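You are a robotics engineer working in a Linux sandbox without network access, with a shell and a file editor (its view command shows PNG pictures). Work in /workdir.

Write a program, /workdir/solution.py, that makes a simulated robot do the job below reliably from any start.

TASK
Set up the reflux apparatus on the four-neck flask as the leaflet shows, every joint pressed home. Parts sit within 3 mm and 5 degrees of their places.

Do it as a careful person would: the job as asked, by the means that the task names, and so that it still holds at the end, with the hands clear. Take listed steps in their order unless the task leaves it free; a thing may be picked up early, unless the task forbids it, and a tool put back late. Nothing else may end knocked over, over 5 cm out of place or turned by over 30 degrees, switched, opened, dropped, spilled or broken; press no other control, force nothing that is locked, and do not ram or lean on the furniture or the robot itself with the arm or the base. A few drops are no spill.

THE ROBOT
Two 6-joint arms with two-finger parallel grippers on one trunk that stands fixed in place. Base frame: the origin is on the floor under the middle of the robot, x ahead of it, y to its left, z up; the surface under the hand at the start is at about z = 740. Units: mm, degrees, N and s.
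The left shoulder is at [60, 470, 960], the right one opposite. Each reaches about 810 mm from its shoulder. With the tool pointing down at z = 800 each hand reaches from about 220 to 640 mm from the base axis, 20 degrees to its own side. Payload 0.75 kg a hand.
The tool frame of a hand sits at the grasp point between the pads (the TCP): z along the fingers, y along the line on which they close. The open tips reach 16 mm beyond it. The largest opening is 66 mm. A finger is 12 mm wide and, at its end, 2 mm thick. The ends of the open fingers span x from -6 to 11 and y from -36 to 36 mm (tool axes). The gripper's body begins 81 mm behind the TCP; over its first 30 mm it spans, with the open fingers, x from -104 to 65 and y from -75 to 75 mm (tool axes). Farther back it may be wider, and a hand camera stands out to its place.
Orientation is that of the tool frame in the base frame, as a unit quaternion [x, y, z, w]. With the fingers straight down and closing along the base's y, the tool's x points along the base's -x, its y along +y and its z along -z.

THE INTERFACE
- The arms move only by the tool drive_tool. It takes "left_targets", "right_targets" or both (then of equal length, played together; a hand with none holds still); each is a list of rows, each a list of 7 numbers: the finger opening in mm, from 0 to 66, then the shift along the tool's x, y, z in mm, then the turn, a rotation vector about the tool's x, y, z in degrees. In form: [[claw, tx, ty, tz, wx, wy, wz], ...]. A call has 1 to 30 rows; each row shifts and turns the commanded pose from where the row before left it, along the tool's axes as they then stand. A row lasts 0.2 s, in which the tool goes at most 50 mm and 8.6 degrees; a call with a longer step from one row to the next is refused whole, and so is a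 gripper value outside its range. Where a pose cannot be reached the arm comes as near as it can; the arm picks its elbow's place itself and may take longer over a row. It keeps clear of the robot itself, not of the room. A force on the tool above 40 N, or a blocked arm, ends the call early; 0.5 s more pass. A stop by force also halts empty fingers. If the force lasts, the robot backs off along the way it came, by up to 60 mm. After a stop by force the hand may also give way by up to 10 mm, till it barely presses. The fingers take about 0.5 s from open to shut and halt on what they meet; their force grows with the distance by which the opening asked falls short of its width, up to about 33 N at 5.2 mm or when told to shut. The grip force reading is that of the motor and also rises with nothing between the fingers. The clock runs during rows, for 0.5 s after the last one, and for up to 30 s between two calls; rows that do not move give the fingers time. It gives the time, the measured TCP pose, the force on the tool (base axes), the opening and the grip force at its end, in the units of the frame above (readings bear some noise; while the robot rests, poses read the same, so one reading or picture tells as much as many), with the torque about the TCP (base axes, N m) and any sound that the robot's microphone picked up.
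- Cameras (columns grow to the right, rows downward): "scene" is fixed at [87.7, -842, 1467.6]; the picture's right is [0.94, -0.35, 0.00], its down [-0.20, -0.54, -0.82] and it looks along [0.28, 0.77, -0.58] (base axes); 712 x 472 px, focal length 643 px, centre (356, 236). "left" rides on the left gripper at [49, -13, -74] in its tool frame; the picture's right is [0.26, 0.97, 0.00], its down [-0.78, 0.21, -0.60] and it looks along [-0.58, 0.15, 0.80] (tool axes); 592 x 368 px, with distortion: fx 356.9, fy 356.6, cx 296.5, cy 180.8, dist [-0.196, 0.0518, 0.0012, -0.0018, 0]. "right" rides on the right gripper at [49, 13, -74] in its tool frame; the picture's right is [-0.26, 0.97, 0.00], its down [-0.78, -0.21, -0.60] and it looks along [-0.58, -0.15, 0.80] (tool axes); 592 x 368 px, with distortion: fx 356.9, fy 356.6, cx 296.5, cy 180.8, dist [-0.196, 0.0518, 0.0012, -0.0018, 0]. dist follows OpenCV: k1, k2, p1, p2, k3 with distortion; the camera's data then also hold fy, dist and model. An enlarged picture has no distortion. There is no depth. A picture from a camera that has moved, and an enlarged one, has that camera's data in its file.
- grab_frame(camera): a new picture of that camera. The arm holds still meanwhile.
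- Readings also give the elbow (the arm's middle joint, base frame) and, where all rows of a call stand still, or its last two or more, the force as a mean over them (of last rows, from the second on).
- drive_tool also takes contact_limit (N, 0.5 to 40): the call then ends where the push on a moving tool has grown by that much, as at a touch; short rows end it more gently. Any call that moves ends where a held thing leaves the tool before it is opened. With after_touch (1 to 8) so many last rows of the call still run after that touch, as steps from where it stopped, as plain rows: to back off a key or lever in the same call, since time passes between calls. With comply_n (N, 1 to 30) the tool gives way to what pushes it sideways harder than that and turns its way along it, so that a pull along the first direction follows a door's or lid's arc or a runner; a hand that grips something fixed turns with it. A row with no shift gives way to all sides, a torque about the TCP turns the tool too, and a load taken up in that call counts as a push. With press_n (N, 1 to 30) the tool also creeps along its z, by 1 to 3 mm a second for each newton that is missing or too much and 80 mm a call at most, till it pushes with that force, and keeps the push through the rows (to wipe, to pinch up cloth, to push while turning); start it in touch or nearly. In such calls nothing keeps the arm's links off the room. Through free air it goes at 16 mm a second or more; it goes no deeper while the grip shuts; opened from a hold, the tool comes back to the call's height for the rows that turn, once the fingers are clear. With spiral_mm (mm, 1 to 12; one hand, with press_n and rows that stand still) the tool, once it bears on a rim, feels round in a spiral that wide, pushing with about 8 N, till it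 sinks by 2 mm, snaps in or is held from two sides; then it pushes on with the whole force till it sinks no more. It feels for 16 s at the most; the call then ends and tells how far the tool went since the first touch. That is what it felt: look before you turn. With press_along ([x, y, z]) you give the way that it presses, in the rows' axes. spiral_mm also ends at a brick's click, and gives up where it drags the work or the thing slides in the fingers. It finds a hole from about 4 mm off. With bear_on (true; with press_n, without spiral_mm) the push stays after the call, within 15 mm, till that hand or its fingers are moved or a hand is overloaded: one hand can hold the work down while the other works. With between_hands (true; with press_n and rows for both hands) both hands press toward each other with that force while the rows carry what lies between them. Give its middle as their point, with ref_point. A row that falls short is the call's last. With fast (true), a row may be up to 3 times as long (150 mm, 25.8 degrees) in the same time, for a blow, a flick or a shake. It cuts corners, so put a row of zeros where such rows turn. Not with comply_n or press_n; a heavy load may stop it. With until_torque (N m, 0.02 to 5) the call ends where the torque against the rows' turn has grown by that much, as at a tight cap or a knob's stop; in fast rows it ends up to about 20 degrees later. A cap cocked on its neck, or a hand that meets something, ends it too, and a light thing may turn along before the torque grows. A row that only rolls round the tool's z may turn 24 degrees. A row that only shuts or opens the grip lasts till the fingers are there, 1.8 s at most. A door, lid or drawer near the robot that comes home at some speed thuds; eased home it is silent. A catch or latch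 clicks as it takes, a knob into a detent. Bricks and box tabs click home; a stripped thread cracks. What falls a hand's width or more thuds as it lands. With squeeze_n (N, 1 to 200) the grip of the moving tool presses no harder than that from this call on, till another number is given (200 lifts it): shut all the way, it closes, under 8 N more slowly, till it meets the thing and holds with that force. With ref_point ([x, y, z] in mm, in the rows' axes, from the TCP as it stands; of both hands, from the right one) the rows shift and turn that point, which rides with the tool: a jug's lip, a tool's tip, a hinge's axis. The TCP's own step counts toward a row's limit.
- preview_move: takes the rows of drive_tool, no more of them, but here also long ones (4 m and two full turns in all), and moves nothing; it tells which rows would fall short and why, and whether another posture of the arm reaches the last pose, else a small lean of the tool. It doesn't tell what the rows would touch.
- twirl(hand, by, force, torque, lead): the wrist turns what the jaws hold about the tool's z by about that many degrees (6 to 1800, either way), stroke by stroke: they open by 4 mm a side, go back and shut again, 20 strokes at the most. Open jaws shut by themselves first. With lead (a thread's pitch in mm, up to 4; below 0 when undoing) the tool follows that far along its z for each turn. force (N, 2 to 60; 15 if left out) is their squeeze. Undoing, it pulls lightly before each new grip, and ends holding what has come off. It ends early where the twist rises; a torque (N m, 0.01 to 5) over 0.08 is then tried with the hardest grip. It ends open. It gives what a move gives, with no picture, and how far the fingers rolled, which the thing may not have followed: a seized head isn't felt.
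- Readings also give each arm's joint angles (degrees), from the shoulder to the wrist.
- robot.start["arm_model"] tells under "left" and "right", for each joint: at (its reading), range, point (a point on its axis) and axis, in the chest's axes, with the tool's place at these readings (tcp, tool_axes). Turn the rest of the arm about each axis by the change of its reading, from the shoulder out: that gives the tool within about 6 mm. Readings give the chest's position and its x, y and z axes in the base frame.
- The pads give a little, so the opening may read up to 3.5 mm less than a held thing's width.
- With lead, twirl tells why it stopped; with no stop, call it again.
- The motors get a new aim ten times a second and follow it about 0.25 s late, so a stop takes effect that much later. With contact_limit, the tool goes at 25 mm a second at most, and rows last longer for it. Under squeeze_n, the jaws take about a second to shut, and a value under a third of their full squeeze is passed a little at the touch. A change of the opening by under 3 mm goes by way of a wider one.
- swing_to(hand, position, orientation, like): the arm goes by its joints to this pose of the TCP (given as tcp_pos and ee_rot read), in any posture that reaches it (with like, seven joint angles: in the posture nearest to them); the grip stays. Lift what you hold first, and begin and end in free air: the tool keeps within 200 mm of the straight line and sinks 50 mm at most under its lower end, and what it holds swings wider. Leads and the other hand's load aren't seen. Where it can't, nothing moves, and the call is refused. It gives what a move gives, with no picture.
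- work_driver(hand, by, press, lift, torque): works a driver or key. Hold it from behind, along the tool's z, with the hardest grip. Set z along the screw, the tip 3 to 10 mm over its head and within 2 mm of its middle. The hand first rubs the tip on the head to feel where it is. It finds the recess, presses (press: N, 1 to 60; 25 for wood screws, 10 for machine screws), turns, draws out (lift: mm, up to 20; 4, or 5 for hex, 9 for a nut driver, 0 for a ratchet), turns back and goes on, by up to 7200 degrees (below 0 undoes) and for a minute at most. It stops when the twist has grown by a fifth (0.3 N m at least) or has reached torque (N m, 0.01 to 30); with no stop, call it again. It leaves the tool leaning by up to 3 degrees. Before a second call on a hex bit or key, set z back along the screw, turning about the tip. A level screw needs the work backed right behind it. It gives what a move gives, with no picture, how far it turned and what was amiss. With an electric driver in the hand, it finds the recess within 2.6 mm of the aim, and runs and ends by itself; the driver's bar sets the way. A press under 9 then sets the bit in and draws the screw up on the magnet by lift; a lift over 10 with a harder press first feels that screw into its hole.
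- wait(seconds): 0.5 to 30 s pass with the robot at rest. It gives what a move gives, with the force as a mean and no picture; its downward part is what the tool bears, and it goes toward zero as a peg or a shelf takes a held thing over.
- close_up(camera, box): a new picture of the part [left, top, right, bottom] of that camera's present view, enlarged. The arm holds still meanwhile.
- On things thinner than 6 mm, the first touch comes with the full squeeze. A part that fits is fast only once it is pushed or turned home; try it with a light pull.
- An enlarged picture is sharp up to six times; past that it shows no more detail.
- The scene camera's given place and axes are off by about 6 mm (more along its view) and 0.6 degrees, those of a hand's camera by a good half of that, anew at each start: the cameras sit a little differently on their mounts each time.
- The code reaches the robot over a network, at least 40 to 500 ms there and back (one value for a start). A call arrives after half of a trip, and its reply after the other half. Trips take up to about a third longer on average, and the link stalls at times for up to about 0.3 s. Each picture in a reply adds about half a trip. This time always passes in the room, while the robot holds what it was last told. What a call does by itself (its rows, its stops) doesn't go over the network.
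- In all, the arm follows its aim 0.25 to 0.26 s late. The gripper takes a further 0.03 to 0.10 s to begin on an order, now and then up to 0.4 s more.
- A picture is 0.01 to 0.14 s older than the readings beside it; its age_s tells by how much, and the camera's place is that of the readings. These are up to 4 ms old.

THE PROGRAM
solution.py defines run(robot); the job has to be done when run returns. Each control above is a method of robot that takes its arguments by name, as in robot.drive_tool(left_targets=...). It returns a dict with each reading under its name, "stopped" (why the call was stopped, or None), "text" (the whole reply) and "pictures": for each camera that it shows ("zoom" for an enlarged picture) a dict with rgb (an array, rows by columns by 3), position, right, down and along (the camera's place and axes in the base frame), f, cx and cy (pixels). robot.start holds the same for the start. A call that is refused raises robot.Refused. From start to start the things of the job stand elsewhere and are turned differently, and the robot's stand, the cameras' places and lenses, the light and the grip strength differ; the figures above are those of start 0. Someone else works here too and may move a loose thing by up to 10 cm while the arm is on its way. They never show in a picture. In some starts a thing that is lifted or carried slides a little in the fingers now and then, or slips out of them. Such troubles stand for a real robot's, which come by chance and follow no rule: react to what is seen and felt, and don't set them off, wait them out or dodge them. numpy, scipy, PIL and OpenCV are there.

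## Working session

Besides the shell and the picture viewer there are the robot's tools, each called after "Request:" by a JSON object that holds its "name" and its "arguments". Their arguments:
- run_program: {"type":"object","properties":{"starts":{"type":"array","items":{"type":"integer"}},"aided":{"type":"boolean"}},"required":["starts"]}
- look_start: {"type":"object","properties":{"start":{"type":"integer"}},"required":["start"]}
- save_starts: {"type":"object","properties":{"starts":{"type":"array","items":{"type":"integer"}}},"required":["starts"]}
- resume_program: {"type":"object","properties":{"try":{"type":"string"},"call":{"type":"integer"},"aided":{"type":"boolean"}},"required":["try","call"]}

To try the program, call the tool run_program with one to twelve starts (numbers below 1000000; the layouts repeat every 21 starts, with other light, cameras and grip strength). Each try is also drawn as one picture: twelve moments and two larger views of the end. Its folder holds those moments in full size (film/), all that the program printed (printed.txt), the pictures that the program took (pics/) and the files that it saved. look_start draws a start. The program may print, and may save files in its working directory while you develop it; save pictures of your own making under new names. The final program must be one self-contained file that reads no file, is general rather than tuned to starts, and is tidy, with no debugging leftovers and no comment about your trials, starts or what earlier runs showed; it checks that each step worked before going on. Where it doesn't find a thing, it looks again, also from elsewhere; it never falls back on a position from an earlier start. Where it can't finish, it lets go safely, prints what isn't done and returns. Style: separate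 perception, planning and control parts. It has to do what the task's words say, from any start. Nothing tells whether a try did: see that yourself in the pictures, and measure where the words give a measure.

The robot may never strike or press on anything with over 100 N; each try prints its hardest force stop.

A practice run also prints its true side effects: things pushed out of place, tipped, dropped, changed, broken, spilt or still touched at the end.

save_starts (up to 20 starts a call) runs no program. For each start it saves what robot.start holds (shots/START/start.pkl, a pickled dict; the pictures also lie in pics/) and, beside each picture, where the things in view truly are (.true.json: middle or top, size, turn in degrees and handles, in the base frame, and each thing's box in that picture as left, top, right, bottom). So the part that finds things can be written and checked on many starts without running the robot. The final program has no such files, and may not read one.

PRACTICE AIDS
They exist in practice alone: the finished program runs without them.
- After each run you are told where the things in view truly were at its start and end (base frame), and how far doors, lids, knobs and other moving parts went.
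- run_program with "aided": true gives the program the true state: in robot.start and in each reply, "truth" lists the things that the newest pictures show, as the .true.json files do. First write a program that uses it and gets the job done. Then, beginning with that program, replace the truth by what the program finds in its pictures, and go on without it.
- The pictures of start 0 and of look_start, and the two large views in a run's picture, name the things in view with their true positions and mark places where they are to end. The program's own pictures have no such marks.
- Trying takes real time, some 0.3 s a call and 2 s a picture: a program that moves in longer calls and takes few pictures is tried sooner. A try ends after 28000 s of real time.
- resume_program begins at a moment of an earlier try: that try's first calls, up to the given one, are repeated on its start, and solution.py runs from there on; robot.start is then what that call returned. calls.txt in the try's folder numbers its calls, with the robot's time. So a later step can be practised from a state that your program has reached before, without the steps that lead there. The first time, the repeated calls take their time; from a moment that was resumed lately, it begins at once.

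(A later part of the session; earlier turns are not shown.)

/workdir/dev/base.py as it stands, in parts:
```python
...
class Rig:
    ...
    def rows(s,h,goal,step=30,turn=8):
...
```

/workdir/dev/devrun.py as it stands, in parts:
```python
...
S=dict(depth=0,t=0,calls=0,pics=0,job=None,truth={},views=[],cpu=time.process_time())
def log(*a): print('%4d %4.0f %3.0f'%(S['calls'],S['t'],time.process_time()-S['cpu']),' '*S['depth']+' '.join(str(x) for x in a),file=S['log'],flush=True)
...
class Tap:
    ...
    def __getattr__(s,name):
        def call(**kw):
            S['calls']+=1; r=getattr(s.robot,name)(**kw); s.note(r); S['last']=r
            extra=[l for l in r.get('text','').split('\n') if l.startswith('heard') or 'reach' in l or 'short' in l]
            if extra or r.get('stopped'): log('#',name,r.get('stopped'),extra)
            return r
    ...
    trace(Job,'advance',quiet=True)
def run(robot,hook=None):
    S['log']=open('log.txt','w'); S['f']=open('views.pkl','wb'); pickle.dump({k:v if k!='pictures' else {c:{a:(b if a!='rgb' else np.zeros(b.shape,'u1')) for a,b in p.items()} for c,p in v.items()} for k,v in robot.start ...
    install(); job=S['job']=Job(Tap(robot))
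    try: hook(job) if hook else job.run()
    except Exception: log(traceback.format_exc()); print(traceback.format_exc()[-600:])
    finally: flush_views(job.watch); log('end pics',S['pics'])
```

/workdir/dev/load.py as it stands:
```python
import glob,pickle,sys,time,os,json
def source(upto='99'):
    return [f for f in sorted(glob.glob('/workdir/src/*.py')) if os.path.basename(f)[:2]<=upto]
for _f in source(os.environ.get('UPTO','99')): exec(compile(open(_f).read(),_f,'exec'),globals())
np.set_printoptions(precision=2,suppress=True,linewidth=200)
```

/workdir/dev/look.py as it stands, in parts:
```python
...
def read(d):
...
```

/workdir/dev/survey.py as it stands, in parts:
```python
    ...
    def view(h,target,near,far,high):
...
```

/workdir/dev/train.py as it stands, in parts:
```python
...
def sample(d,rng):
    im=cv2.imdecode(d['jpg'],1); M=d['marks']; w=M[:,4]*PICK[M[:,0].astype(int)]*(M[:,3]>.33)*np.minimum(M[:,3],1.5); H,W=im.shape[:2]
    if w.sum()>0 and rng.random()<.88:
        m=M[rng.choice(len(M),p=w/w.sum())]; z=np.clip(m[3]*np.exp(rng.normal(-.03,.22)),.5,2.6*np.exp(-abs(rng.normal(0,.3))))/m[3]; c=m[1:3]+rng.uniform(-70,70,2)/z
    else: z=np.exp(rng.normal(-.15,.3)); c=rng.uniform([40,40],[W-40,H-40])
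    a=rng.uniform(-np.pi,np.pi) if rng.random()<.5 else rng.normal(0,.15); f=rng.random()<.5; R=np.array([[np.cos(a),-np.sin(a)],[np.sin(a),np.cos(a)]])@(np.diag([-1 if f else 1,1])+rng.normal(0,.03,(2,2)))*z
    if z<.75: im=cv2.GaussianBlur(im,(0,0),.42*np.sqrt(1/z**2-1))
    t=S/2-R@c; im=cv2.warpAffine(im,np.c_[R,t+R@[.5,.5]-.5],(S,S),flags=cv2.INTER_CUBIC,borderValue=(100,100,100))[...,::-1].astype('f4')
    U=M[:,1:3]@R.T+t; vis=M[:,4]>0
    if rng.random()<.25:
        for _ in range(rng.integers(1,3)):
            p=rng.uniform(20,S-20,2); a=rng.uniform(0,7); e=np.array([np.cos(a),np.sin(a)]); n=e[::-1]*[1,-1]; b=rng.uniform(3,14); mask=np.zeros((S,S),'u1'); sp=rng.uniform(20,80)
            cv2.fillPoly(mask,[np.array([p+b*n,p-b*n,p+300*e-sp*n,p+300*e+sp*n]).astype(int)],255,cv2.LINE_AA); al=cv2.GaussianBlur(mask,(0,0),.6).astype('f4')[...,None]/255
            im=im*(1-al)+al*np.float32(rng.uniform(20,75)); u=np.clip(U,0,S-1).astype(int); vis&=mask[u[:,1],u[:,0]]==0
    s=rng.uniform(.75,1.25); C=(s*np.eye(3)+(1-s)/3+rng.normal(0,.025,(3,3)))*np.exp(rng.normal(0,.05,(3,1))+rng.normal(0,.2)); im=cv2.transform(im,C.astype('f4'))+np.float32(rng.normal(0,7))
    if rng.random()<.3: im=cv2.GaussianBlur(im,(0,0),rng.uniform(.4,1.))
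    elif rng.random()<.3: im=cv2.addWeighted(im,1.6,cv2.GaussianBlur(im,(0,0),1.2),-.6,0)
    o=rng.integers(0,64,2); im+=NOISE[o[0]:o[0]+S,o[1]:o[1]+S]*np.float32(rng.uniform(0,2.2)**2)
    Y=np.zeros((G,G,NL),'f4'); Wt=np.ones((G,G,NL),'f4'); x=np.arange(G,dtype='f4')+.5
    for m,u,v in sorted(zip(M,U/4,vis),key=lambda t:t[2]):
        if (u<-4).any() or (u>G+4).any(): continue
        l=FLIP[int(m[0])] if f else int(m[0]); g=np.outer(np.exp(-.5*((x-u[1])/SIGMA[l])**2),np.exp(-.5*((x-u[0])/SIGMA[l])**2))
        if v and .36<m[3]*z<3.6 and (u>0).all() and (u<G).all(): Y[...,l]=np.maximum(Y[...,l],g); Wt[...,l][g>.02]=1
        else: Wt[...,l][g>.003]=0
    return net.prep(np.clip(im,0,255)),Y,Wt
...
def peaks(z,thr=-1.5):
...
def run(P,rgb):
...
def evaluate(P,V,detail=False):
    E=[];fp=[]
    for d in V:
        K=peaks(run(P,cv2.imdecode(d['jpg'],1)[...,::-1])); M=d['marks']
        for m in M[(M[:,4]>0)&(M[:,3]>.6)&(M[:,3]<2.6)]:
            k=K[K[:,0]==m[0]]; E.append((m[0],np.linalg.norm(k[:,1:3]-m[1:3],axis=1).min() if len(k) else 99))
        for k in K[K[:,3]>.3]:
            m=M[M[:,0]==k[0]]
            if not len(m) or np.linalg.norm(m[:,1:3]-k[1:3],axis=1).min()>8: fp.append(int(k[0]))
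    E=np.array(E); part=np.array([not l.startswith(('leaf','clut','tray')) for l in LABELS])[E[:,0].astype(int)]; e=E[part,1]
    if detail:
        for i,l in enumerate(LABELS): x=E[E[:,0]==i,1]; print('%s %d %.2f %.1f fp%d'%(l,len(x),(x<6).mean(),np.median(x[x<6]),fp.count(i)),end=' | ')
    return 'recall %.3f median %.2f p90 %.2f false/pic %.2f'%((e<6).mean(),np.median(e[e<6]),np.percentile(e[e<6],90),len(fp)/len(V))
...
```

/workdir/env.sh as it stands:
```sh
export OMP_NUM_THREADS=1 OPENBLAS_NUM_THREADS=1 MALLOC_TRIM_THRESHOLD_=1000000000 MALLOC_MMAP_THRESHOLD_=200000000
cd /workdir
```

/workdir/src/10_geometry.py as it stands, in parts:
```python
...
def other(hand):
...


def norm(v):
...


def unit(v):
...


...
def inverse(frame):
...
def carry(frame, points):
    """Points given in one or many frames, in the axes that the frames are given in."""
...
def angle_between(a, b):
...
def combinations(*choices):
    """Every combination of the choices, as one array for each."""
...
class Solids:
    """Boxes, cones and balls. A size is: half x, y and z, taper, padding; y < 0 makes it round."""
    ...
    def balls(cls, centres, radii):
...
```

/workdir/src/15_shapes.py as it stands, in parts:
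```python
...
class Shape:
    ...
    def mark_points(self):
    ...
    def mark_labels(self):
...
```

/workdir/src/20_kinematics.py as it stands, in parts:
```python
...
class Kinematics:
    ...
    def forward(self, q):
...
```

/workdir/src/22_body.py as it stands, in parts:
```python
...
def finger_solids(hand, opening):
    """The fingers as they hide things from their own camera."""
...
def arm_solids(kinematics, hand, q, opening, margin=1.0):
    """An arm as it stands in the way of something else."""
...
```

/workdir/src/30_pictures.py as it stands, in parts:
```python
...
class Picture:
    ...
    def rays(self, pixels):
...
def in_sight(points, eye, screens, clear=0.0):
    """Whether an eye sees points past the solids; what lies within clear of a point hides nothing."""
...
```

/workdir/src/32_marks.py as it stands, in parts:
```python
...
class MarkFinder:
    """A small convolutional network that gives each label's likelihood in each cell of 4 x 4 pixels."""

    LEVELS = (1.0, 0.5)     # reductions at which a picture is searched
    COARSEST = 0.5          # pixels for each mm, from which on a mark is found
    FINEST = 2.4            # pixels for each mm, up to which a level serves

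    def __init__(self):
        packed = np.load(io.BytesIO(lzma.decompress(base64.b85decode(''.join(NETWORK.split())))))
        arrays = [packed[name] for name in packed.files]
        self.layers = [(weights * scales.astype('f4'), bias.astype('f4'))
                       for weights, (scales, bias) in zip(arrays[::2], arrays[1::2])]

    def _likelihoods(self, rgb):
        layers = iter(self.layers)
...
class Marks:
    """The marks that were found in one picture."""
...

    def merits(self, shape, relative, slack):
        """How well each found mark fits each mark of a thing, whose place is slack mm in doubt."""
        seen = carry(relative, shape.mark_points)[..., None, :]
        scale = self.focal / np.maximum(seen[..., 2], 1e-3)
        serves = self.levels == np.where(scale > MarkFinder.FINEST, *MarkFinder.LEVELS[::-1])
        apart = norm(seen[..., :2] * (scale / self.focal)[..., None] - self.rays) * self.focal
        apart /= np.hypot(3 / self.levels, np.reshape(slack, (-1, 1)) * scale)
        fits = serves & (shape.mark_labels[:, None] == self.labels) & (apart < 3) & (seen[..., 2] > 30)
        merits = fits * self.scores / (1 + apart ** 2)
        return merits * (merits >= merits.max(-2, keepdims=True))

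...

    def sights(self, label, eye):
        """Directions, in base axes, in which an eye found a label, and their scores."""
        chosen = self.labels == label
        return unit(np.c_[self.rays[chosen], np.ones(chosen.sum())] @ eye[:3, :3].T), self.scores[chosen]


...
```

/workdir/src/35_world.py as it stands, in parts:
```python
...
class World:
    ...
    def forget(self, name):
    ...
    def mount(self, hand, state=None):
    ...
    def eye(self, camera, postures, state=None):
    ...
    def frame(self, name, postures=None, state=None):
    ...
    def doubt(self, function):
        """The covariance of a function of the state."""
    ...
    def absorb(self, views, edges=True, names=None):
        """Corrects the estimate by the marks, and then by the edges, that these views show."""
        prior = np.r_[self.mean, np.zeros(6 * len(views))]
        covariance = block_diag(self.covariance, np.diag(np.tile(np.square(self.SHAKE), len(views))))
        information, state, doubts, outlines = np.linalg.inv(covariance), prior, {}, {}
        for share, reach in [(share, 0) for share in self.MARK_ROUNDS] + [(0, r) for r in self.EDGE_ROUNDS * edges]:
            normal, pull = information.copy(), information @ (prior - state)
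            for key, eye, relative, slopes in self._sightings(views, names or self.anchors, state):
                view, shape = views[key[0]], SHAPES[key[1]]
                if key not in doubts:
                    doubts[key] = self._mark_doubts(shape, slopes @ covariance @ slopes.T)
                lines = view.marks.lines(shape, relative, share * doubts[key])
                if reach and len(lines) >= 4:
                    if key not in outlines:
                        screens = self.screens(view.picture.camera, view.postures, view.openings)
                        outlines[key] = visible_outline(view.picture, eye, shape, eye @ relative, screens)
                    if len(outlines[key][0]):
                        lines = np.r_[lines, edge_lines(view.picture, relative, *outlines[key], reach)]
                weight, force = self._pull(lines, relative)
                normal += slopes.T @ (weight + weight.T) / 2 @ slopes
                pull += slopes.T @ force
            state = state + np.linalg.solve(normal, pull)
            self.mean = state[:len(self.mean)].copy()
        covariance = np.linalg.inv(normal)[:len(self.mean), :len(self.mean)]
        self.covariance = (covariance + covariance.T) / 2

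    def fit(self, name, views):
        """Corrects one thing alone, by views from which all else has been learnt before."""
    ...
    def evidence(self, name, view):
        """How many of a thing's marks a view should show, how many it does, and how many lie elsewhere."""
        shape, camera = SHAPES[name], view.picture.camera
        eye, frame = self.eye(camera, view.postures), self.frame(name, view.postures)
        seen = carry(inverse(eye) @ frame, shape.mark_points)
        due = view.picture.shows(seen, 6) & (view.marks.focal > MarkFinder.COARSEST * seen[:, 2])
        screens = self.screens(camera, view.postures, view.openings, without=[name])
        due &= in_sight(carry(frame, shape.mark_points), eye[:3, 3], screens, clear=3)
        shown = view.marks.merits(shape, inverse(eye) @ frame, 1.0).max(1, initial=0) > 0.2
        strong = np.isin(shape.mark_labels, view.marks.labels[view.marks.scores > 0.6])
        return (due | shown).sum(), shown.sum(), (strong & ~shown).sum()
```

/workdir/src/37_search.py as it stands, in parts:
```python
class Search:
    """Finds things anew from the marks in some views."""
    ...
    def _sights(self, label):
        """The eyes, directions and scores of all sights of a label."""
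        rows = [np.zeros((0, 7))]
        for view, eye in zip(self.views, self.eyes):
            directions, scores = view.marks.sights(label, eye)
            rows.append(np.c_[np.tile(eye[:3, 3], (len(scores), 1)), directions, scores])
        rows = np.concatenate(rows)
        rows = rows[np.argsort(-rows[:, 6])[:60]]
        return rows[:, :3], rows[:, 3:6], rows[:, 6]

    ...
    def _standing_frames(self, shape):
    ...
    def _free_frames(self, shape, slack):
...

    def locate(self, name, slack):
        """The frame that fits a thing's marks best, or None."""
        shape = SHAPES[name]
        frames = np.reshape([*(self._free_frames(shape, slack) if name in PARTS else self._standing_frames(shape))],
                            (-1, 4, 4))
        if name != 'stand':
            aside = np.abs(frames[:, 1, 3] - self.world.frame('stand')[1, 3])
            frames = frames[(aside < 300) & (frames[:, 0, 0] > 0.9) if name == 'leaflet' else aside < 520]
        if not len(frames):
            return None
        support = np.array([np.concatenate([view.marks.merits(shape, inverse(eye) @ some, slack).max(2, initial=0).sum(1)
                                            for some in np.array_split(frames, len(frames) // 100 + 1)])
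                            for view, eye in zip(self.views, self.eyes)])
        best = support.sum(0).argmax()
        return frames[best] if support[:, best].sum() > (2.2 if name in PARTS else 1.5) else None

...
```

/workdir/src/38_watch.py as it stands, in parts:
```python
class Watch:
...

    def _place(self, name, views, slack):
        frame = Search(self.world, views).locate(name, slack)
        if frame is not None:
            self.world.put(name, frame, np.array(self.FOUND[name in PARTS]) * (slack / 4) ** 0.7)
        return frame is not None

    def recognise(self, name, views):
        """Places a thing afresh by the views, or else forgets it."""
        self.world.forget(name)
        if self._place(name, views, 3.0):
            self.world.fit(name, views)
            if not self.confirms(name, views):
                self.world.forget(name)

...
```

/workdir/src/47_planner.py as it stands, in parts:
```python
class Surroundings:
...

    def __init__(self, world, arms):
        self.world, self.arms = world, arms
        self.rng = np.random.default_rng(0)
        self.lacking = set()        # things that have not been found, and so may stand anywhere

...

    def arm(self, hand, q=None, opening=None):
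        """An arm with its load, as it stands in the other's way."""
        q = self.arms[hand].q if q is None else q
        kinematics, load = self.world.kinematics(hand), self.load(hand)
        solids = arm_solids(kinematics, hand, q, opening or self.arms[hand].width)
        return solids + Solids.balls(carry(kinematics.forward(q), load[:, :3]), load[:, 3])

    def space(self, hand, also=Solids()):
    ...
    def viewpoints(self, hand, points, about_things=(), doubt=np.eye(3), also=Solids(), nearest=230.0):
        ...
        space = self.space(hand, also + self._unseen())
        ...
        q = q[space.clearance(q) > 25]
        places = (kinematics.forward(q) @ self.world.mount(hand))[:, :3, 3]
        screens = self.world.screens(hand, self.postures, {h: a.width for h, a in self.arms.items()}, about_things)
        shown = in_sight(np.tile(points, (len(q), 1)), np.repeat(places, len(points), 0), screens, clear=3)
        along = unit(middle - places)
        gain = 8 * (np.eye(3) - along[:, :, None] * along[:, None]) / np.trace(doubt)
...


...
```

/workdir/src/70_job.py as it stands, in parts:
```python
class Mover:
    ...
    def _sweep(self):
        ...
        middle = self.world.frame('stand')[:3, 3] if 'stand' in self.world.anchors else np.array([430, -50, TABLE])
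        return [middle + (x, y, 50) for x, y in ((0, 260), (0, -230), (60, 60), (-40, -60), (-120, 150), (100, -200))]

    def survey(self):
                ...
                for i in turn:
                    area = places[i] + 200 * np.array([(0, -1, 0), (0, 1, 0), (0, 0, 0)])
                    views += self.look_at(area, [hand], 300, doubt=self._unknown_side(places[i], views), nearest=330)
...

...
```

View /workdir/tmp/v.png

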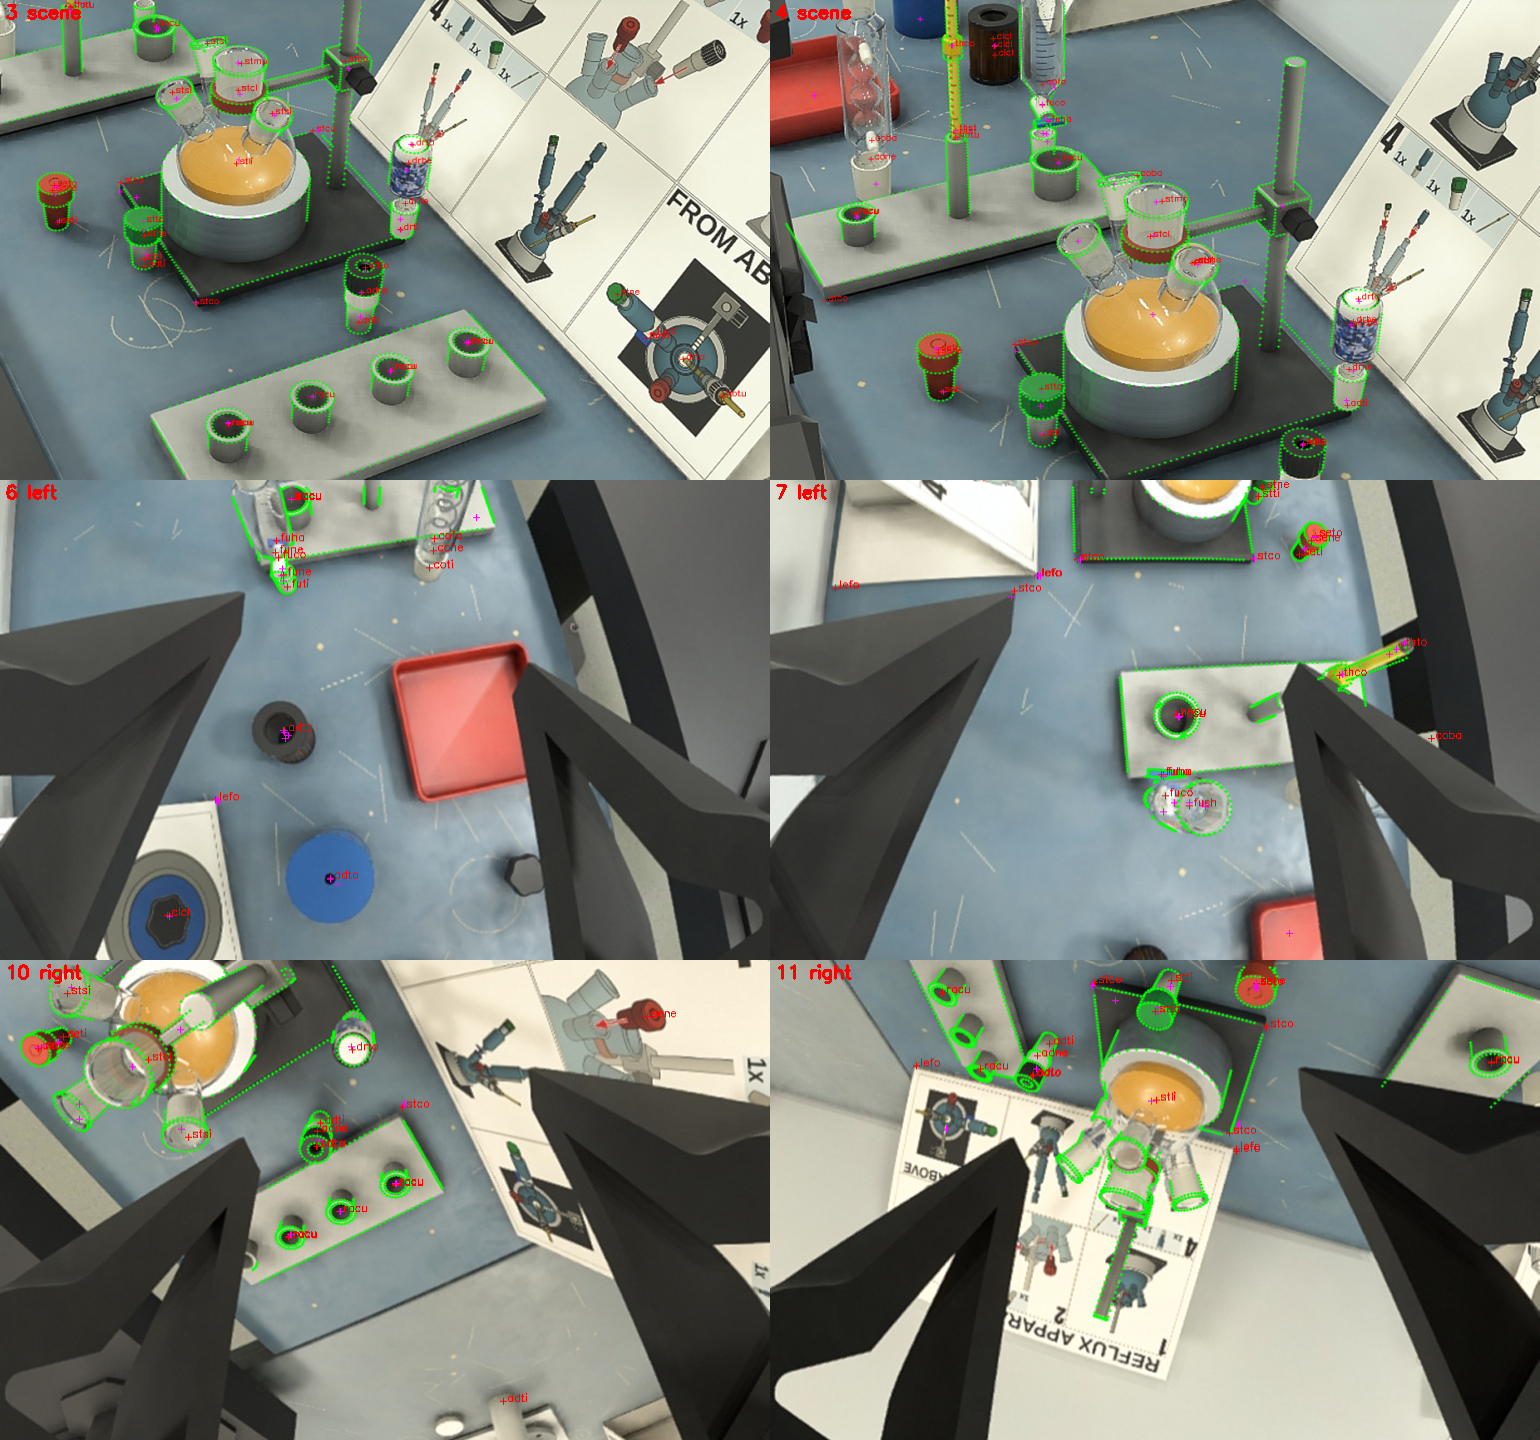

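```bash
cd /workdir; . env.sh; tail -1 tmp/a.log; pkill -f dev/train.py; sleep 1
python3 - <<'E'
s=open('dev/train.py').read()
s=s.replace("z=np.clip(m[3]*np.exp(rng.normal(-.03,.22)),.5,2.6*np.exp(-abs(rng.normal(0,.3))))/m[3]","z=min(np.clip(np.exp(rng.normal(0,.25)),.55,1.7)/m[3],np.exp(abs(rng.normal(0,.15))))")
s=s.replace("else: z=np.exp(rng.normal(-.15,.3));","else: z=np.exp(-abs(rng.normal(0,.5)));")
s=s.replace(".36<m[3]*z<3.6",".42<m[3]*z<2.1")
s=s.replace("*np.minimum(M[:,3],1.5)","*np.minimum(M[:,3],1.1)**2")
s=s.replace("""        K=peaks(run(P,cv2.imdecode(d['jpg'],1)[...,::-1])); M=d['marks']
        for m in M[(M[:,4]>0)&(M[:,3]>.6)&(M[:,3]<2.6)]:""","""        M=d['marks'].copy(); lv=min(1,1.05/np.median(M[:,3])) if len(M) else 1; M[:,1:4]*=lv; K=peaks(run(P,cv2.resize(cv2.imdecode(d['jpg'],1),None,fx=lv,fy=lv,interpolation=cv2.INTER_AREA)[...,::-1]))
        for m in M[(M[:,4]>0)&(M[:,3]>.6)&(M[:,3]<1.5)]:""")
open('dev/train.py','w').write(s)
E
cp nets/a.pkl nets/a16.pkl
( nice python3 dev/train.py '{"train":["runs/01[89]_start10*","runs/020_start101*","runs/020_start102[123567]"],"val":["runs/020_start102[04]"],"steps":16000,"every":2000,"lr":0.007,"wd":0.03,"decay":0.9,"init":"nets/a16.pkl","out":"nets/b.pkl"}' > tmp/b.log 2>&1 & )
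sleep 2; cat dev/fitthings.py | head -110
```

```text
18001 3240 0.564 recall 0.817 median 1.65 p90 4.11 false/pic 9.97
"""stage 2: things' poses by edges, jointly with the SIFT points -> fit.pkl"""
from sfm import *
from survey import NAMES
def from_truth(t):
    c=np.array(t['centre'],float); n=NAMES.get(t['name'])
    if n:
        s=PARTS[n]; off={'funnel':3.5,'condenser':10.5}.get(n,0); L=210 if n=='thermometer' else s.length
        T=pose(about(2,t['yaw']+180*(n=='funnel'))@about(1,180*(t['tilt']>170)),c)@pose(place=(0,-off,-L/2)); return n,T
    if t['name']=='glassware holder': return ('rack' if t['size'][2]<50 else 'holder'),upright(*c[:2],740,t['yaw'])
    if t['name']=='leaflet': return 'leaflet %d'%c[1],upright(*c[:2],740,t['yaw']+90)
    return None,None
shape_of=lambda k:SHAPES['leaflet' if k[:4]=='leaf' else k]
def own_fingers(K,M,p,h=None):
    h=h or p.camera; b=hand_balls(h,p.width[h]); b=b[b[:,2]>-70]; return Solids.balls(carry(K[h].forward(p.q[h]+M.x[h][:6]),b[:,:3]),b[:,3]+1.5)
def screens_for(K,M,p,poses,others,T=None,margin=0):
    S=others
    for k,F in poses.items(): S=S+shape_of(k).solids.at(F)
    for h in HANDS:
        if h==p.camera: S=S+(own_fingers(K,M,p) if T is None else own_fingers(K,M,p).at(T@inverse(M.cam(p))))
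        else: S=S+arm_solids(K[h],h,p.q[h]+M.x[h][:6],p.width[h],margin)
    return S
def jac(L,C,F):
    Xw=carry(F,L[:,:3]); Y=carry(inverse(C),Xw); x=Y[:,:2]/Y[:,2:]; n=L[:,3:5]; JX=(np.c_[n,-(n*x).sum(1)]/Y[:,2:])@C[:3,:3].T
    return L[:,5]-(n*x).sum(1),-np.c_[JX,np.cross(Xw-C[:3,3],JX)*np.pi/180],np.c_[JX,np.cross(Xw-F[:3,3],JX)*np.pi/180]
def quick(views,shape,F,reaches,prior=None,hide=None):
    """fit one thing in fixed cameras; returns pose and score"""
    F0=F; S=shape.solids; out=[]
    for i,(p,C) in enumerate(views): out.append(visible_outline(p,C,shape,F,S.at(F)+(hide[i] if hide else Solids())))
    for reach in reaches:
        H=np.diag(1/np.array(prior,float)**2); g=H@gap(F,F0); sc=[]
        for (p,C),(X,D) in zip(views,out):
            if len(X)<5: continue
            L=edge_lines(p,inverse(C)@F,X,D,reach); r,_,J=jac(L,C,F); H+=J.T@(J*L[:,6:]); g+=J.T@(L[:,6]*r)
            z=carry(inverse(C)@F,X)[:,2]; f=p.focal[0]; sc.append(L[:,6]*10*(.25+(.15*f/z)**2)/f**2)
        F=nudged(F,1.3*np.linalg.solve(H,g))
    return F,np.concatenate(sc).mean()
def best_views(pics,Ts,n,X,k,border=40):
    c=[(abs(np.log(p.focal[0]/norm(Ts[p.g][:3,3]-X)/1.2)),i) for i,p in enumerate(pics) if n[p.g]>30 and p.shows(carry(inverse(Ts[p.g]),X),border)]
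    return [(pics[i],Ts[pics[i].g]) for _,i in sorted(c)[:k]]
def others_of(things):
    S=Solids(); 
    for t in things: S+=Solids(upright(*t['centre'],t['yaw']),(*np.array(t['size'])/2,0,0))
    return S
def main(d):
    t0=time.time(); start,K,pics=load_run(d); D=pickle.load(open(d+'/sfm.pkl','rb')); O,Ts,X,n=D['O'],D['Ts'],D['X'],D['n']; M=Model(K,pics); M.x=D['x']
    truth={(t['name'],*t['centre']):t for p in pics for t in p.raw['truth'] or []}; poses={}; T={}; other=[]
    for t in truth.values():
        k,F=from_truth(t)
        if k: poses[k]=F; T[k]=t
        else: other.append(t)
    A=[];B=[];log=[]; fingers=lambda v:[own_fingers(K,M,p).at(C@inverse(M.cam(p))) if p.camera!='scene' else Solids() for p,C in v]
    for k in('holder','rack'):
        v=best_views(pics,Ts,n,poses[k][:3,3],6,70); hide=fingers(v)
        c=sorted([quick(v,SHAPES[k],poses[k]@pose(place=(x,y,0)),[6,5,4,3,2,2],[20,20,1,.1,.1,2],hide) for x in(-9,-3,3,9) for y in(-9,-3,3,9)],key=lambda c:-c[1])[0]
        c=[quick(v,SHAPES[k],c[0]@pose(about(2,a)),[3,2,1.5],[3,3,1,.1,.1,1],hide) for a in(0,180)]; b=int(c[1][1]>c[0][1]) if k=='holder' else 0
        poses[k]=poses[k]@pose(about(2,180*b)); A.append(c[b][0][:2,3]@[1,1j]); B.append(poses[k][:2,3]@[1,1j]); log+=[k,b,round(c[0][1],2),round(c[1][1],2)]
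    z=(B[0]-B[1])/(A[0]-A[1]); Rz=about(2,np.degrees(np.angle(z))); a=np.array([A[0].real,A[0].imag,740]); b=np.array([B[0].real,B[0].imag,740]); sim=lambda P:(P-a)@Rz.T*abs(z)+b
    Ts=pose(Rz@Ts[:,:3,:3],sim(Ts[:,:3,3])); X=sim(X); log+=['gauge',(b-a).round(1),round(abs(z),3),np.degrees(np.angle(z)).round(1)]
    others=others_of(other); sig={k:np.array([.35]*3+[.3,.3,.6]) for k in poses}; prior={k:F.copy() for k,F in poses.items()}
    def joint(reaches,names,e=None):
        nonlocal X; N=6*len(Ts); at=N+24
        for reach in reaches:
            S,b,back,_=system(O,Ts,X,.7,4); H=np.zeros((at+6*len(names),)*2); g=np.zeros(len(H)); H[:N,:N]=S; g[:N]=b; M.add(H,g,Ts,N); R=[]
            for p in pics:
                C=Ts[p.g]
                if not hasattr(p,'out'):
                    sc=screens_for(K,M,p,{k:poses[k] for k in poses if k in names},others,C); p.out={k:visible_outline(p,C,shape_of(k),poses[k],sc) for k in names if k[:4]!='leaf'}
                p.fit={}
                for k,(P,Dn) in p.out.items():
                    if len(P)<4: continue
                    L=edge_lines(p,inverse(C)@poses[k],P,Dn,reach); r,Jc,Jo=jac(L,C,poses[k]); J=np.c_[Jc,Jo]; i=np.r_[6*p.g+np.arange(6),at+6*names.index(k)+np.arange(6)]
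                    H[np.ix_(i,i)]+=J.T@(J*L[:,6:]); g[i]+=J.T@(L[:,6]*r); z=carry(inverse(C)@poses[k],P)[:,2]; f=p.focal[0]; p.fit[k]=L[:,6]*10*(.25+(.15*f/z)**2)/f**2
                del p.tones
            for j,k in enumerate(names): i=at+6*j+np.arange(6); H[i,i]+=sig[k]**-2; g[i]+=gap(poses[k],prior[k])/sig[k]**2
            x=np.linalg.solve(H,g); X=back(x[:N]); M.up(x[N:]); Ts[:]=[nudged(C,v) for C,v in zip(Ts,x[:N].reshape(-1,6))]
            for j,k in enumerate(names): poses[k]=nudged(poses[k],x[at+6*j:][:6])
        for p in pics: del p.out
        return H

    Picture.__delattr__=lambda s,a:s.__dict__.pop(a,None)
    easy=[k for k in poses if T[k]['tilt']<3 or T[k]['tilt']>177]; joint([4,4,3,3,2,2],easy)
    xy=pickle.load(open(d+'/stand.pkl','rb')); xy[2]=800; Am=np.zeros((3,3));b=np.zeros(3)
    for p,C in best_views(pics,Ts,n,xy,40):
        H=cv2.cvtColor(p.rgb,cv2.COLOR_RGB2HSV); m=((H[...,0]>12)&(H[...,0]<23)&(H[...,1]>100)&(H[...,2]>70)); Y=carry(inverse(C),xy); s=p.focal[0]/Y[2]; u=np.argwhere(m)[:,::-1]; u=u[norm(u-p.pixels(Y))<65*s]
        if len(u)>1200*s*s:
            c,r=cv2.minEnclosingCircle(u.astype('f4'))
            if 33<r/s<46: dd=dirs(C,p.rays(np.array([c])+.5))[0]; P=np.eye(3)-np.outer(dd,dd); Am+=P; b+=P@C[:3,3]
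    Am[2,2]+=1; b[2]+=803; xy=np.linalg.solve(Am,b); v=best_views(pics,Ts,n,np.r_[xy[:2],850],10,70); log+=['liquid',xy.round(1)]; hide=[own_fingers(K,M,p).at(C@inverse(M.cam(p))) if p.camera!='scene' else Solids() for p,C in v]
    c=[quick(v,SHAPES['stand'],upright(xy[0],xy[1],740,y),[6,5,4,3,2,2],[30,30,.1,.01,.01,20],hide) for y in (-4,0,4)]; c.sort(key=lambda c:-c[1])
    poses['stand']=c[0][0]; prior['stand']=c[0][0].copy(); prior['stand']=upright(*(c[0][0][:2,3]/50).round()*50,740,0); sig['stand']=np.array([1,1,.1,.01,.01,.5]); log+=['stand',c[0][0][:2,3].round(1),heading(c[0][0][:3,0]).round(1),np.round(c[0][1],2)]
    for k in [k for k in poses if k not in easy and k!='stand']:
        t=T[k]; v=best_views(pics,Ts,n,np.array(t['centre'],float),7); off={'funnel':3.5,'condenser':10.5}.get(k,0); s=PARTS[k]
        Fs=[pose(about(2,a)@about(1,t['tilt'])@about(2,r),t['centre'])@pose(place=(0,-off,-s.length/2)) for a in range(0,360,4 if off else 10) for r in(range(0,360,45) if off else [0])]
        c=sorted([quick(v[:3],s,F,[2.5],[.1]*6) for F in Fs],key=lambda c:-c[1])[:25]; c=sorted([quick(v,s,F,[5,4,3,3,2,2,1.5],[5,5,5,4,4,4]) for F,_ in c],key=lambda c:-c[1])
        poses[k]=c[0][0]; prior[k]=c[0][0].copy(); sig[k]=np.full(6,2.); log+=[k,np.round([x[1] for x in c[:25:8]],2),(carry(poses[k],(0,off,s.length/2))-t['centre']).round(1),angle_between(poses[k][:3,2],UP).round(1),t['tilt']]
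    names=list(poses); joint([4,3,3,2,2],names); H=joint([2,1.5,1.5,1.2,1],names); cov=np.linalg.inv(H)
    sd=np.array([np.sqrt(np.diag(cov)[6*i:6*i+6]) for i in range(len(Ts))]); q=np.array([np.concatenate([*p.fit.values(),[0]]).mean() for p in pics])
    print(d,round(time.time()-t0),*log,'quality',np.percentile(q,[5,20,50]).round(2),{k[:4]:(gap(prior[k],poses[k])[:3].round(1).tolist()) for k in names if norm(gap(prior[k],poses[k])[:3])>1},flush=True)
    pickle.dump(dict(Ts=Ts,poses=poses,other=other,x=M.x,sd=sd,q=q,n=n,X=X,cov=np.array([cov[6*i:6*i+6,6*i:6*i+6] for i in range(len(Ts))])),open(d+'/fit.pkl','wb'))
def draw(p,C,poses,screens,s=1.5):
    im=cv2.resize(p.rgb[...,::-1],None,fx=s,fy=s,interpolation=cv2.INTER_CUBIC)
    for k,F in poses.items():
        P,_=visible_outline(p,C,shape_of(k),F,screens)
        for u in p.pixels(carry(inverse(C)@F,P)): cv2.circle(im,tuple(np.round((u*s-.5)*16).astype(int)),12,(255,0,255),-1,cv2.LINE_AA,4)
        for l,m in shape_of(k).marks: cv2.circle(im,tuple(np.clip(p.pixels(carry(inverse(C)@F,m))*s,-99,9999).astype(int)),3,(0,200,0),1)
    return im
if __name__=='__main__':
    for d in sys.argv[1:]: main(d)
```

```bash
cd /workdir; . env.sh
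python3 - <<'E'
import re
def sub(f,a,b,n=1):
    s=open(f).read(); assert s.count(a)>=1,(f,a); open(f,'w').write(s.replace(a,b))
f='src/32_marks.py'
sub(f,"""    LEVELS = (1.0, 0.5)     # reductions at which a picture is searched
    COARSEST = 0.5          # pixels for each mm, from which on a mark is found
    FINEST = 2.4            # pixels for each mm, up to which a level serves
""","""    LEVELS = (1.0, 0.62, 0.38, 0.24)    # reductions at which a picture is searched
    COARSEST, FINEST = 0.55, 1.6        # pixels for each mm, between which marks are found
""")
s=open(f).read(); a=s.index('    def merits('); b=s.index('    def sights(')
s=s[:a]+'''    def of(self, shape):
        """Those marks that may belong to a thing."""
        own = np.isin(self.labels, shape.mark_labels)
        return Marks(self.labels[own], self.rays[own], self.scores[own], self.levels[own], self.focal)

    def misses(self, shape, relative):
        """The pixels between each mark of a thing and each found mark that may be it, and the pixels for each mm."""
        seen = carry(relative, shape.mark_points)[..., None, :]
        scale = self.focal / np.maximum(seen[..., 2], 30)
        serves = (scale * self.levels < MarkFinder.FINEST) & ((scale * self.levels > MarkFinder.COARSEST) | (self.levels == 1))
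        apart = norm(seen[..., :2] * scale[..., None] - self.rays * self.focal)
        return np.where(serves & (shape.mark_labels[:, None] == self.labels) & (seen[..., 2] > 30), apart, np.inf), scale

    def merits(self, shape, relative, slack):
        """How well each found mark fits each mark of a thing, whose place is slack mm in doubt."""
        apart, scale = self.misses(shape, relative)
        apart /= np.hypot(3 / self.levels, np.reshape(slack, (-1, 1)) * scale)
        merits = (apart < 3) * self.scores / (1 + apart ** 2)
        return merits * (merits >= merits.max(-2, keepdims=True))

    def lines(self, shape, relative, slack):
        """Two lines, as for edges, through each mark that fits the thing."""
        merits = self.merits(shape, relative, slack)
        mark, found = np.nonzero(merits > np.maximum(merits.max(1, keepdims=True, initial=0) - 1e-9, 0))
        weights = merits[mark, found] * (self.focal * self.levels[found] / 1.5) ** 2
        return np.concatenate([np.c_[shape.mark_points[mark], np.tile(normal, (len(mark), 1)),
                                     self.rays[found] @ normal, weights] for normal in np.eye(2)])

'''+s[b:]
open(f,'w').write(s)
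f='src/35_world.py'
sub(f,"lines = view.marks.lines(","lines = view.marks.of(shape).lines(")
sub(f,"if reach and len(lines) >= 4:","if reach and len(lines) >= 2:")
sub(f,"""        shown = view.marks.merits(shape, inverse(eye) @ frame, 1.0).max(1, initial=0) > 0.2
        strong = np.isin(shape.mark_labels, view.marks.labels[view.marks.scores > 0.6])
        return (due | shown).sum(), shown.sum(), (strong & ~shown).sum()""",
"""        marks = view.marks.of(shape)
        shown = marks.merits(shape, inverse(eye) @ frame, 1.0).max(1, initial=0) > 0.17
        apart, scale = marks.misses(shape, inverse(eye) @ frame)
        stray = ((apart < 130 * scale) & (marks.scores > 0.6)).any(1) & ~shown & (name in PARTS)
        return (due | shown).sum(), shown.sum(), stray.sum()""")
f='src/37_search.py'
sub(f,'''    def locate(self, name, slack):
        """The frame that fits a thing's marks best, or None."""
        shape = SHAPES[name]
        frames = np.reshape([*(self._free_frames(shape, slack) if name in PARTS else self._standing_frames(shape))],
                            (-1, 4, 4))
''','''    def locate(self, name, slack, guesses=()):
        """The frame that fits a thing's marks best, or None."""
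        shape = SHAPES[name]
        found = self._free_frames(shape, slack) if name in PARTS else self._standing_frames(shape)
        frames = np.reshape([*guesses, *found], (-1, 4, 4))
''')
sub(f,"view.marks.merits(shape, inverse(eye) @ some","view.marks.of(shape).merits(shape, inverse(eye) @ some")
sub(f,"""        rows = rows[np.argsort(-rows[:, 6])[:60]]
""","""        rows = rows[np.argsort(-rows[:, 6])[:80]]
""")
f='src/32_marks.py'
sub(f,"""        chosen = self.labels == label
        return unit(""","""        chosen = np.nonzero(self.labels == label)[0]
        chosen = chosen[np.argsort(-self.scores[chosen])]
        close = norm(self.rays[chosen, None] - self.rays[chosen]) * self.focal * self.levels[chosen, None] < 6
        chosen = chosen[~np.tril(close, -1).any(1)]
        return unit(""")
sub(f,"np.ones(chosen.sum())","np.ones(len(chosen))")
f='src/38_watch.py'
sub(f,'''        frame = Search(self.world, views).locate(name, slack)
''','''        frame = Search(self.world, views).locate(name, slack, guesses)
''')
sub(f,"def _place(self, name, views, slack):","def _place(self, name, views, slack, guesses=()):")
sub(f,'''        self.world.forget(name)
        if self._place(name, views, 3.0):
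''','''        guesses = [self.world.frame(name)] if name in self.world.anchors else []
        self.world.forget(name)
        if self._place(name, views, 3.0, guesses):
''')
f='src/47_planner.py'
sub(f,'''        places = (kinematics.forward(q) @ self.world.mount(hand))[:, :3, 3]
        screens = self.world.screens(hand, self.postures, {h: a.width for h, a in self.arms.items()}, about_things)
        shown = in_sight(np.tile(points, (len(q), 1)), np.repeat(places, len(points), 0), screens, clear=3)
''','''        eyes = kinematics.forward(q) @ self.world.mount(hand)
        places, seen = eyes[:, :3, 3], carry(inverse(eyes), points).reshape(-1, 3)
        shown = (np.abs(seen[:, :2]) < seen[:, 2:] * self.FIELD).all(1)
        shown &= in_sight(seen, np.zeros(3), finger_solids(hand, Arm.WIDEST).at(inverse(self.world.mount(hand))))
        screens = self.world.solids(self.postures, about_things) + self.arm(other(hand), loaded=False)
        shown &= in_sight(np.tile(points, (len(q), 1)), np.repeat(places, len(points), 0), screens, clear=3)
''')
sub(f,'''    def arm(self, hand, q=None, opening=None):
        """An arm with its load, as it stands in the other's way."""
        q = self.arms[hand].q if q is None else q
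        kinematics, load = self.world.kinematics(hand), self.load(hand)
        solids = arm_solids(kinematics, hand, q, opening or self.arms[hand].width)
        return solids + Solids.balls(carry(kinematics.forward(q), load[:, :3]), load[:, 3])
''','''    def arm(self, hand, loaded=True):
        """An arm, with its load or without, as it stands in the other's way."""
        kinematics, arm, load = self.world.kinematics(hand), self.arms[hand], self.load(hand)
        solids = arm_solids(kinematics, hand, arm.q, arm.width, margin=float(loaded))
        return solids + Solids.balls(carry(kinematics.forward(arm.q), load[:, :3]), load[:, 3]) if loaded else solids
''')
sub(f,'''
    def __init__(self, world, arms):''','''    FIELD = (0.8, 0.48)     # tangents of the half angles that a hand's camera sees

    def __init__(self, world, arms):''')
f='src/70_job.py'
sub(f,'''        return [middle + (x, y, 50) for x, y in ((0, 260), (0, -230), (60, 60), (-40, -60), (-120, 150), (100, -200))]''',
'''        return [middle + (x, y, 50) for x, y in ((0, 200), (0, -180), (40, 40), (-40, -60), (-120, 150), (100, -200))]''')
sub(f,"area = places[i] + 200 * np.array([(0, -1, 0), (0, 1, 0), (0, 0, 0)])","area = places[i] + np.transpose(combinations((-120, 0, 120), (-170, 0, 170), 0))")
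E
python3 - <<'E'
import sys; sys.path.insert(0,'/workdir/dev')
from load import *
for d in sorted(glob.glob('runs/0[12][089]_start10*')):
    P=pickle.load(open(d+'/fit.pkl','rb'))['poses']; s=P['stand'][:2,3]
    print(d[-4:],s.round().astype(int),*['%s(%d,%d%s)'%(k[:3],*(carry(P[k],SHAPES[k].middle*UP)[:2]-s),'' if P[k][2,2]>.99 else ' t%d'%angle_between(P[k][:3,2],UP)) for k in [*PARTS,'holder','rack']])
E
```

```text
1008 [ 400 -150] ada(30,-128) sep(-116,55) con(-81,291) fun(52,285) dry(101,-67) sto(-75,-10) the(-40,220) hol(-40,220) rac(-19,-200)
1009 [400 -50] ada(-128,35) sep(-107,-65) con(-5,237) fun(42,119) dry(34,-245) sto(88,35) the(76,178) hol(76,178) rac(-22,-187)
1010 [ 450 -100] ada(113,-273 t85) sep(-80,-29) con(174,242) fun(-16,-88) dry(-156,-235) sto(54,-80) the(26,232) hol(26,232) rac(-10,-212)
1011 [450 100] ada(-130,-270) sep(0,-291) con(81,107) fun(-102,92) dry(-29,-175) sto(-156,59) the(65,183) hol(65,183) rac(4,-155)
1012 [450  50] ada(-101,-297) sep(-43,-124) con(-103,29) fun(77,311 t91) dry(-122,-51) sto(98,-277) the(17,248) hol(17,247) rac(-62,-235)
1013 [450   0] ada(-29,-122) sep(-101,-61) con(-49,302) fun(-10,104) dry(-97,-275) sto(-26,-314 t81) the(31,222) hol(31,221) rac(-5,-227)
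1014 [450 100] ada(30,-216) sep(47,-132) con(-29,-102) fun(-11,127) dry(0,-280) sto(85,99) the(-23,213) hol(-23,213) rac(-53,-188)
1015 [ 450 -200] ada(-36,-97) sep(-147,75) con(102,77 t74) fun(165,34 t35) dry(162,131) sto(-79,-108) the(-15,236) hol(-15,236) rac(-19,-200)
1016 [ 400 -150] ada(82,-114) sep(-87,-72) con(-78,220) fun(-25,267) dry(59,81) sto(43,-61) the(34,212) hol(34,212) rac(-20,-200)
1017 [450   0] ada(-52,-134) sep(-98,18) con(-111,-54) fun(139,300) dry(-30,-276) sto(-5,87) the(77,243) hol(77,243) rac(-12,-163)
1018 [ 451 -200] ada(-41,116) sep(-132,-168) con(-87,-21) fun(86,-54) dry(96,103) sto(19,-113) the(25,215) hol(25,215) rac(-52,-221)
1019 [ 450 -100] ada(-153,-293 t86) sep(-130,-97) con(130,264) fun(-136,88) dry(-89,-24) sto(25,85) the(-57,226) hol(-56,226) rac(-61,-214)
1020 [ 450 -150] ada(90,126) sep(4,99) con(-135,277) fun(-120,60) dry(-42,-127) sto(-49,111) the(-15,224) hol(-15,223) rac(-19,-200)
1021 [ 400 -100] ada(65,-29) sep(-119,-20) con(106,256) fun(-6,183) dry(107,-207 t89) sto(-122,-270) the(-35,252) hol(-35,252) rac(-26,-138)
1022 [400 -50] ada(76,-95) sep(0,-287) con(-4,-162 t76) fun(-120,127) dry(-174,-239 t90) sto(55,-168) the(-3,245) hol(-3,245) rac(-1,-208)
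1023 [450 100] ada(-144,-45) sep(-151,-305 t179) con(-140,110) fun(113,261) dry(8,125 t89) sto(1,-95) the(93,203) hol(93,203) rac(-44,-171)
1024 [ 450 -100] ada(-70,-273) sep(-160,43) con(-149,234) fun(65,97) dry(-107,-71) sto(44,-64) the(-7,238) hol(-7,238) rac(-19,-200)
1025 [450 -50] ada(-154,-126) sep(-56,-214) con(49,269) fun(-159,214) dry(99,-130) sto(37,-266) the(-52,192) hol(-51,192) rac(-6,-171)
1026 [450   0] ada(-107,-124) sep(71,-248 t10) con(42,-179 t75) fun(-45,271) dry(-56,86) sto(-74,-30) the(-9,224) hol(-9,224) rac(-60,-235)
1027 [400  50] ada(-102,-181) sep(-98,-8) con(-49,-52) fun(179,215) dry(2,-151 t89) sto(-20,-288) the(45,198) hol(46,198) rac(-38,-242)
```

```bash
cd /workdir; . env.sh; python3 dev/pack.py nets/a16.pkl 0.25
python3 - <<'E'
s=open('dev/devrun.py').read()
s=s.replace("S['calls']+=1; r=getattr","S['calls']+=1\n            if S['calls']>S['limit'] or os.path.exists('/workdir/STOP') or os.path.exists('STOP'): raise TimeoutError\n            r=getattr")
s=s.replace("def run(robot,hook=None):","def run(robot,hook=None,limit=1500,patience=None):\n    S['limit']=limit; Job.PATIENCE=patience or Job.PATIENCE")
s=s.replace("    except Exception: log","    except TimeoutError: log('limit')\n    except Exception: log")
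open('dev/devrun.py','w').write(s)
E
cat solution.py
cat > solution.py <<'E'
import sys; sys.path.insert(0,'/workdir/dev')
import devrun
def run(robot): devrun.run(robot,limit=260,patience=3)
E
```

```text
257635
import os,sys
os.environ['OMP_NUM_THREADS']=os.environ['OPENBLAS_NUM_THREADS']='1'
sys.path.insert(0,'/workdir/dev')
from devrun import run
```

Request:
{"name": "run_program", "arguments": {"starts": [2016], "aided": true}}

```text
start 2016: the program ran to its end; ended at 176 s after 74 calls; force stops 0; side effects: rf adapter is still touched; picture: runs/022_start2016/film.png
truly, at the start (base frame, mm): red septum middle [283.0, -95.0, 761.0], turned -60.0 degrees; thermometer adapter middle [430.0, -278.0, 769.0], turned -40.0 degrees; dropping funnel middle [452.0, 132.0, 830.0], turned -7.0 degrees; bulb condenser middle [316.0, 131.0, 834.0], turned 168.0 degrees; yellow thermometer middle [359.0, 70.0, 861.0], turned -89.0 degrees; green stopper middle [324.0, -160.0, 762.0], turned -53.0 degrees; drying tube middle [501.0, -217.0, 795.0], turned -82.0 degrees; glassware holder middle [359.0, 70.0, 782.0], turned -89.0 degrees; glassware holder middle [380.0, -350.0, 759.0], turned -90.0 degrees; scrap tray middle [315.0, 295.0, 754.0], turned -90.0 degrees; leaflet middle [637.0, -281.0, 873.0], turned -91.0 degrees; clogged cartridge middle [470.0, 280.0, 770.0], turned -90.0 degrees
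truly, at the end (base frame, mm): red septum middle [283.0, -95.0, 761.0], turned -60.0 degrees; thermometer adapter middle [104.0, -217.0, 1032.0], turned 38.0 degrees; dropping funnel middle [452.0, 132.0, 830.0], turned -7.0 degrees; bulb condenser middle [316.0, 131.0, 834.0], turned 168.0 degrees; yellow thermometer middle [359.0, 70.0, 861.0], turned -89.0 degrees; green stopper middle [324.0, -160.0, 762.0], turned -53.0 degrees; drying tube middle [501.0, -217.0, 795.0], turned -82.0 degrees; filter base middle [410.0, 530.0, 817.0], turned -90.0 degrees; clamp knob middle [300.0, 430.0, 754.0], turned -90.0 degrees; filter hood middle [450.0, 390.0, 784.0], turned -90.0 degrees; pressure plate middle [300.0, 640.0, 751.0], turned -90.0 degrees; scrap tray middle [315.0, 295.0, 754.0], turned -90.0 degrees; leaflet middle [639.0, 530.0, 873.0], turned -90.0 degrees; clogged cartridge middle [470.0, 280.0, 770.0], turned -90.0 degrees; glassware holder middle [380.0, -350.0, 759.0], turned -90.0 degrees
Going over it again: the adapter has shifted in the fingers.
Going over it again: the adapter has shifted in the fingers.
Going over it again: the adapter has shifted in the fingers.
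Not done: adapter, septum, condenser, funnel, drying tube, stopper, thermometer
```

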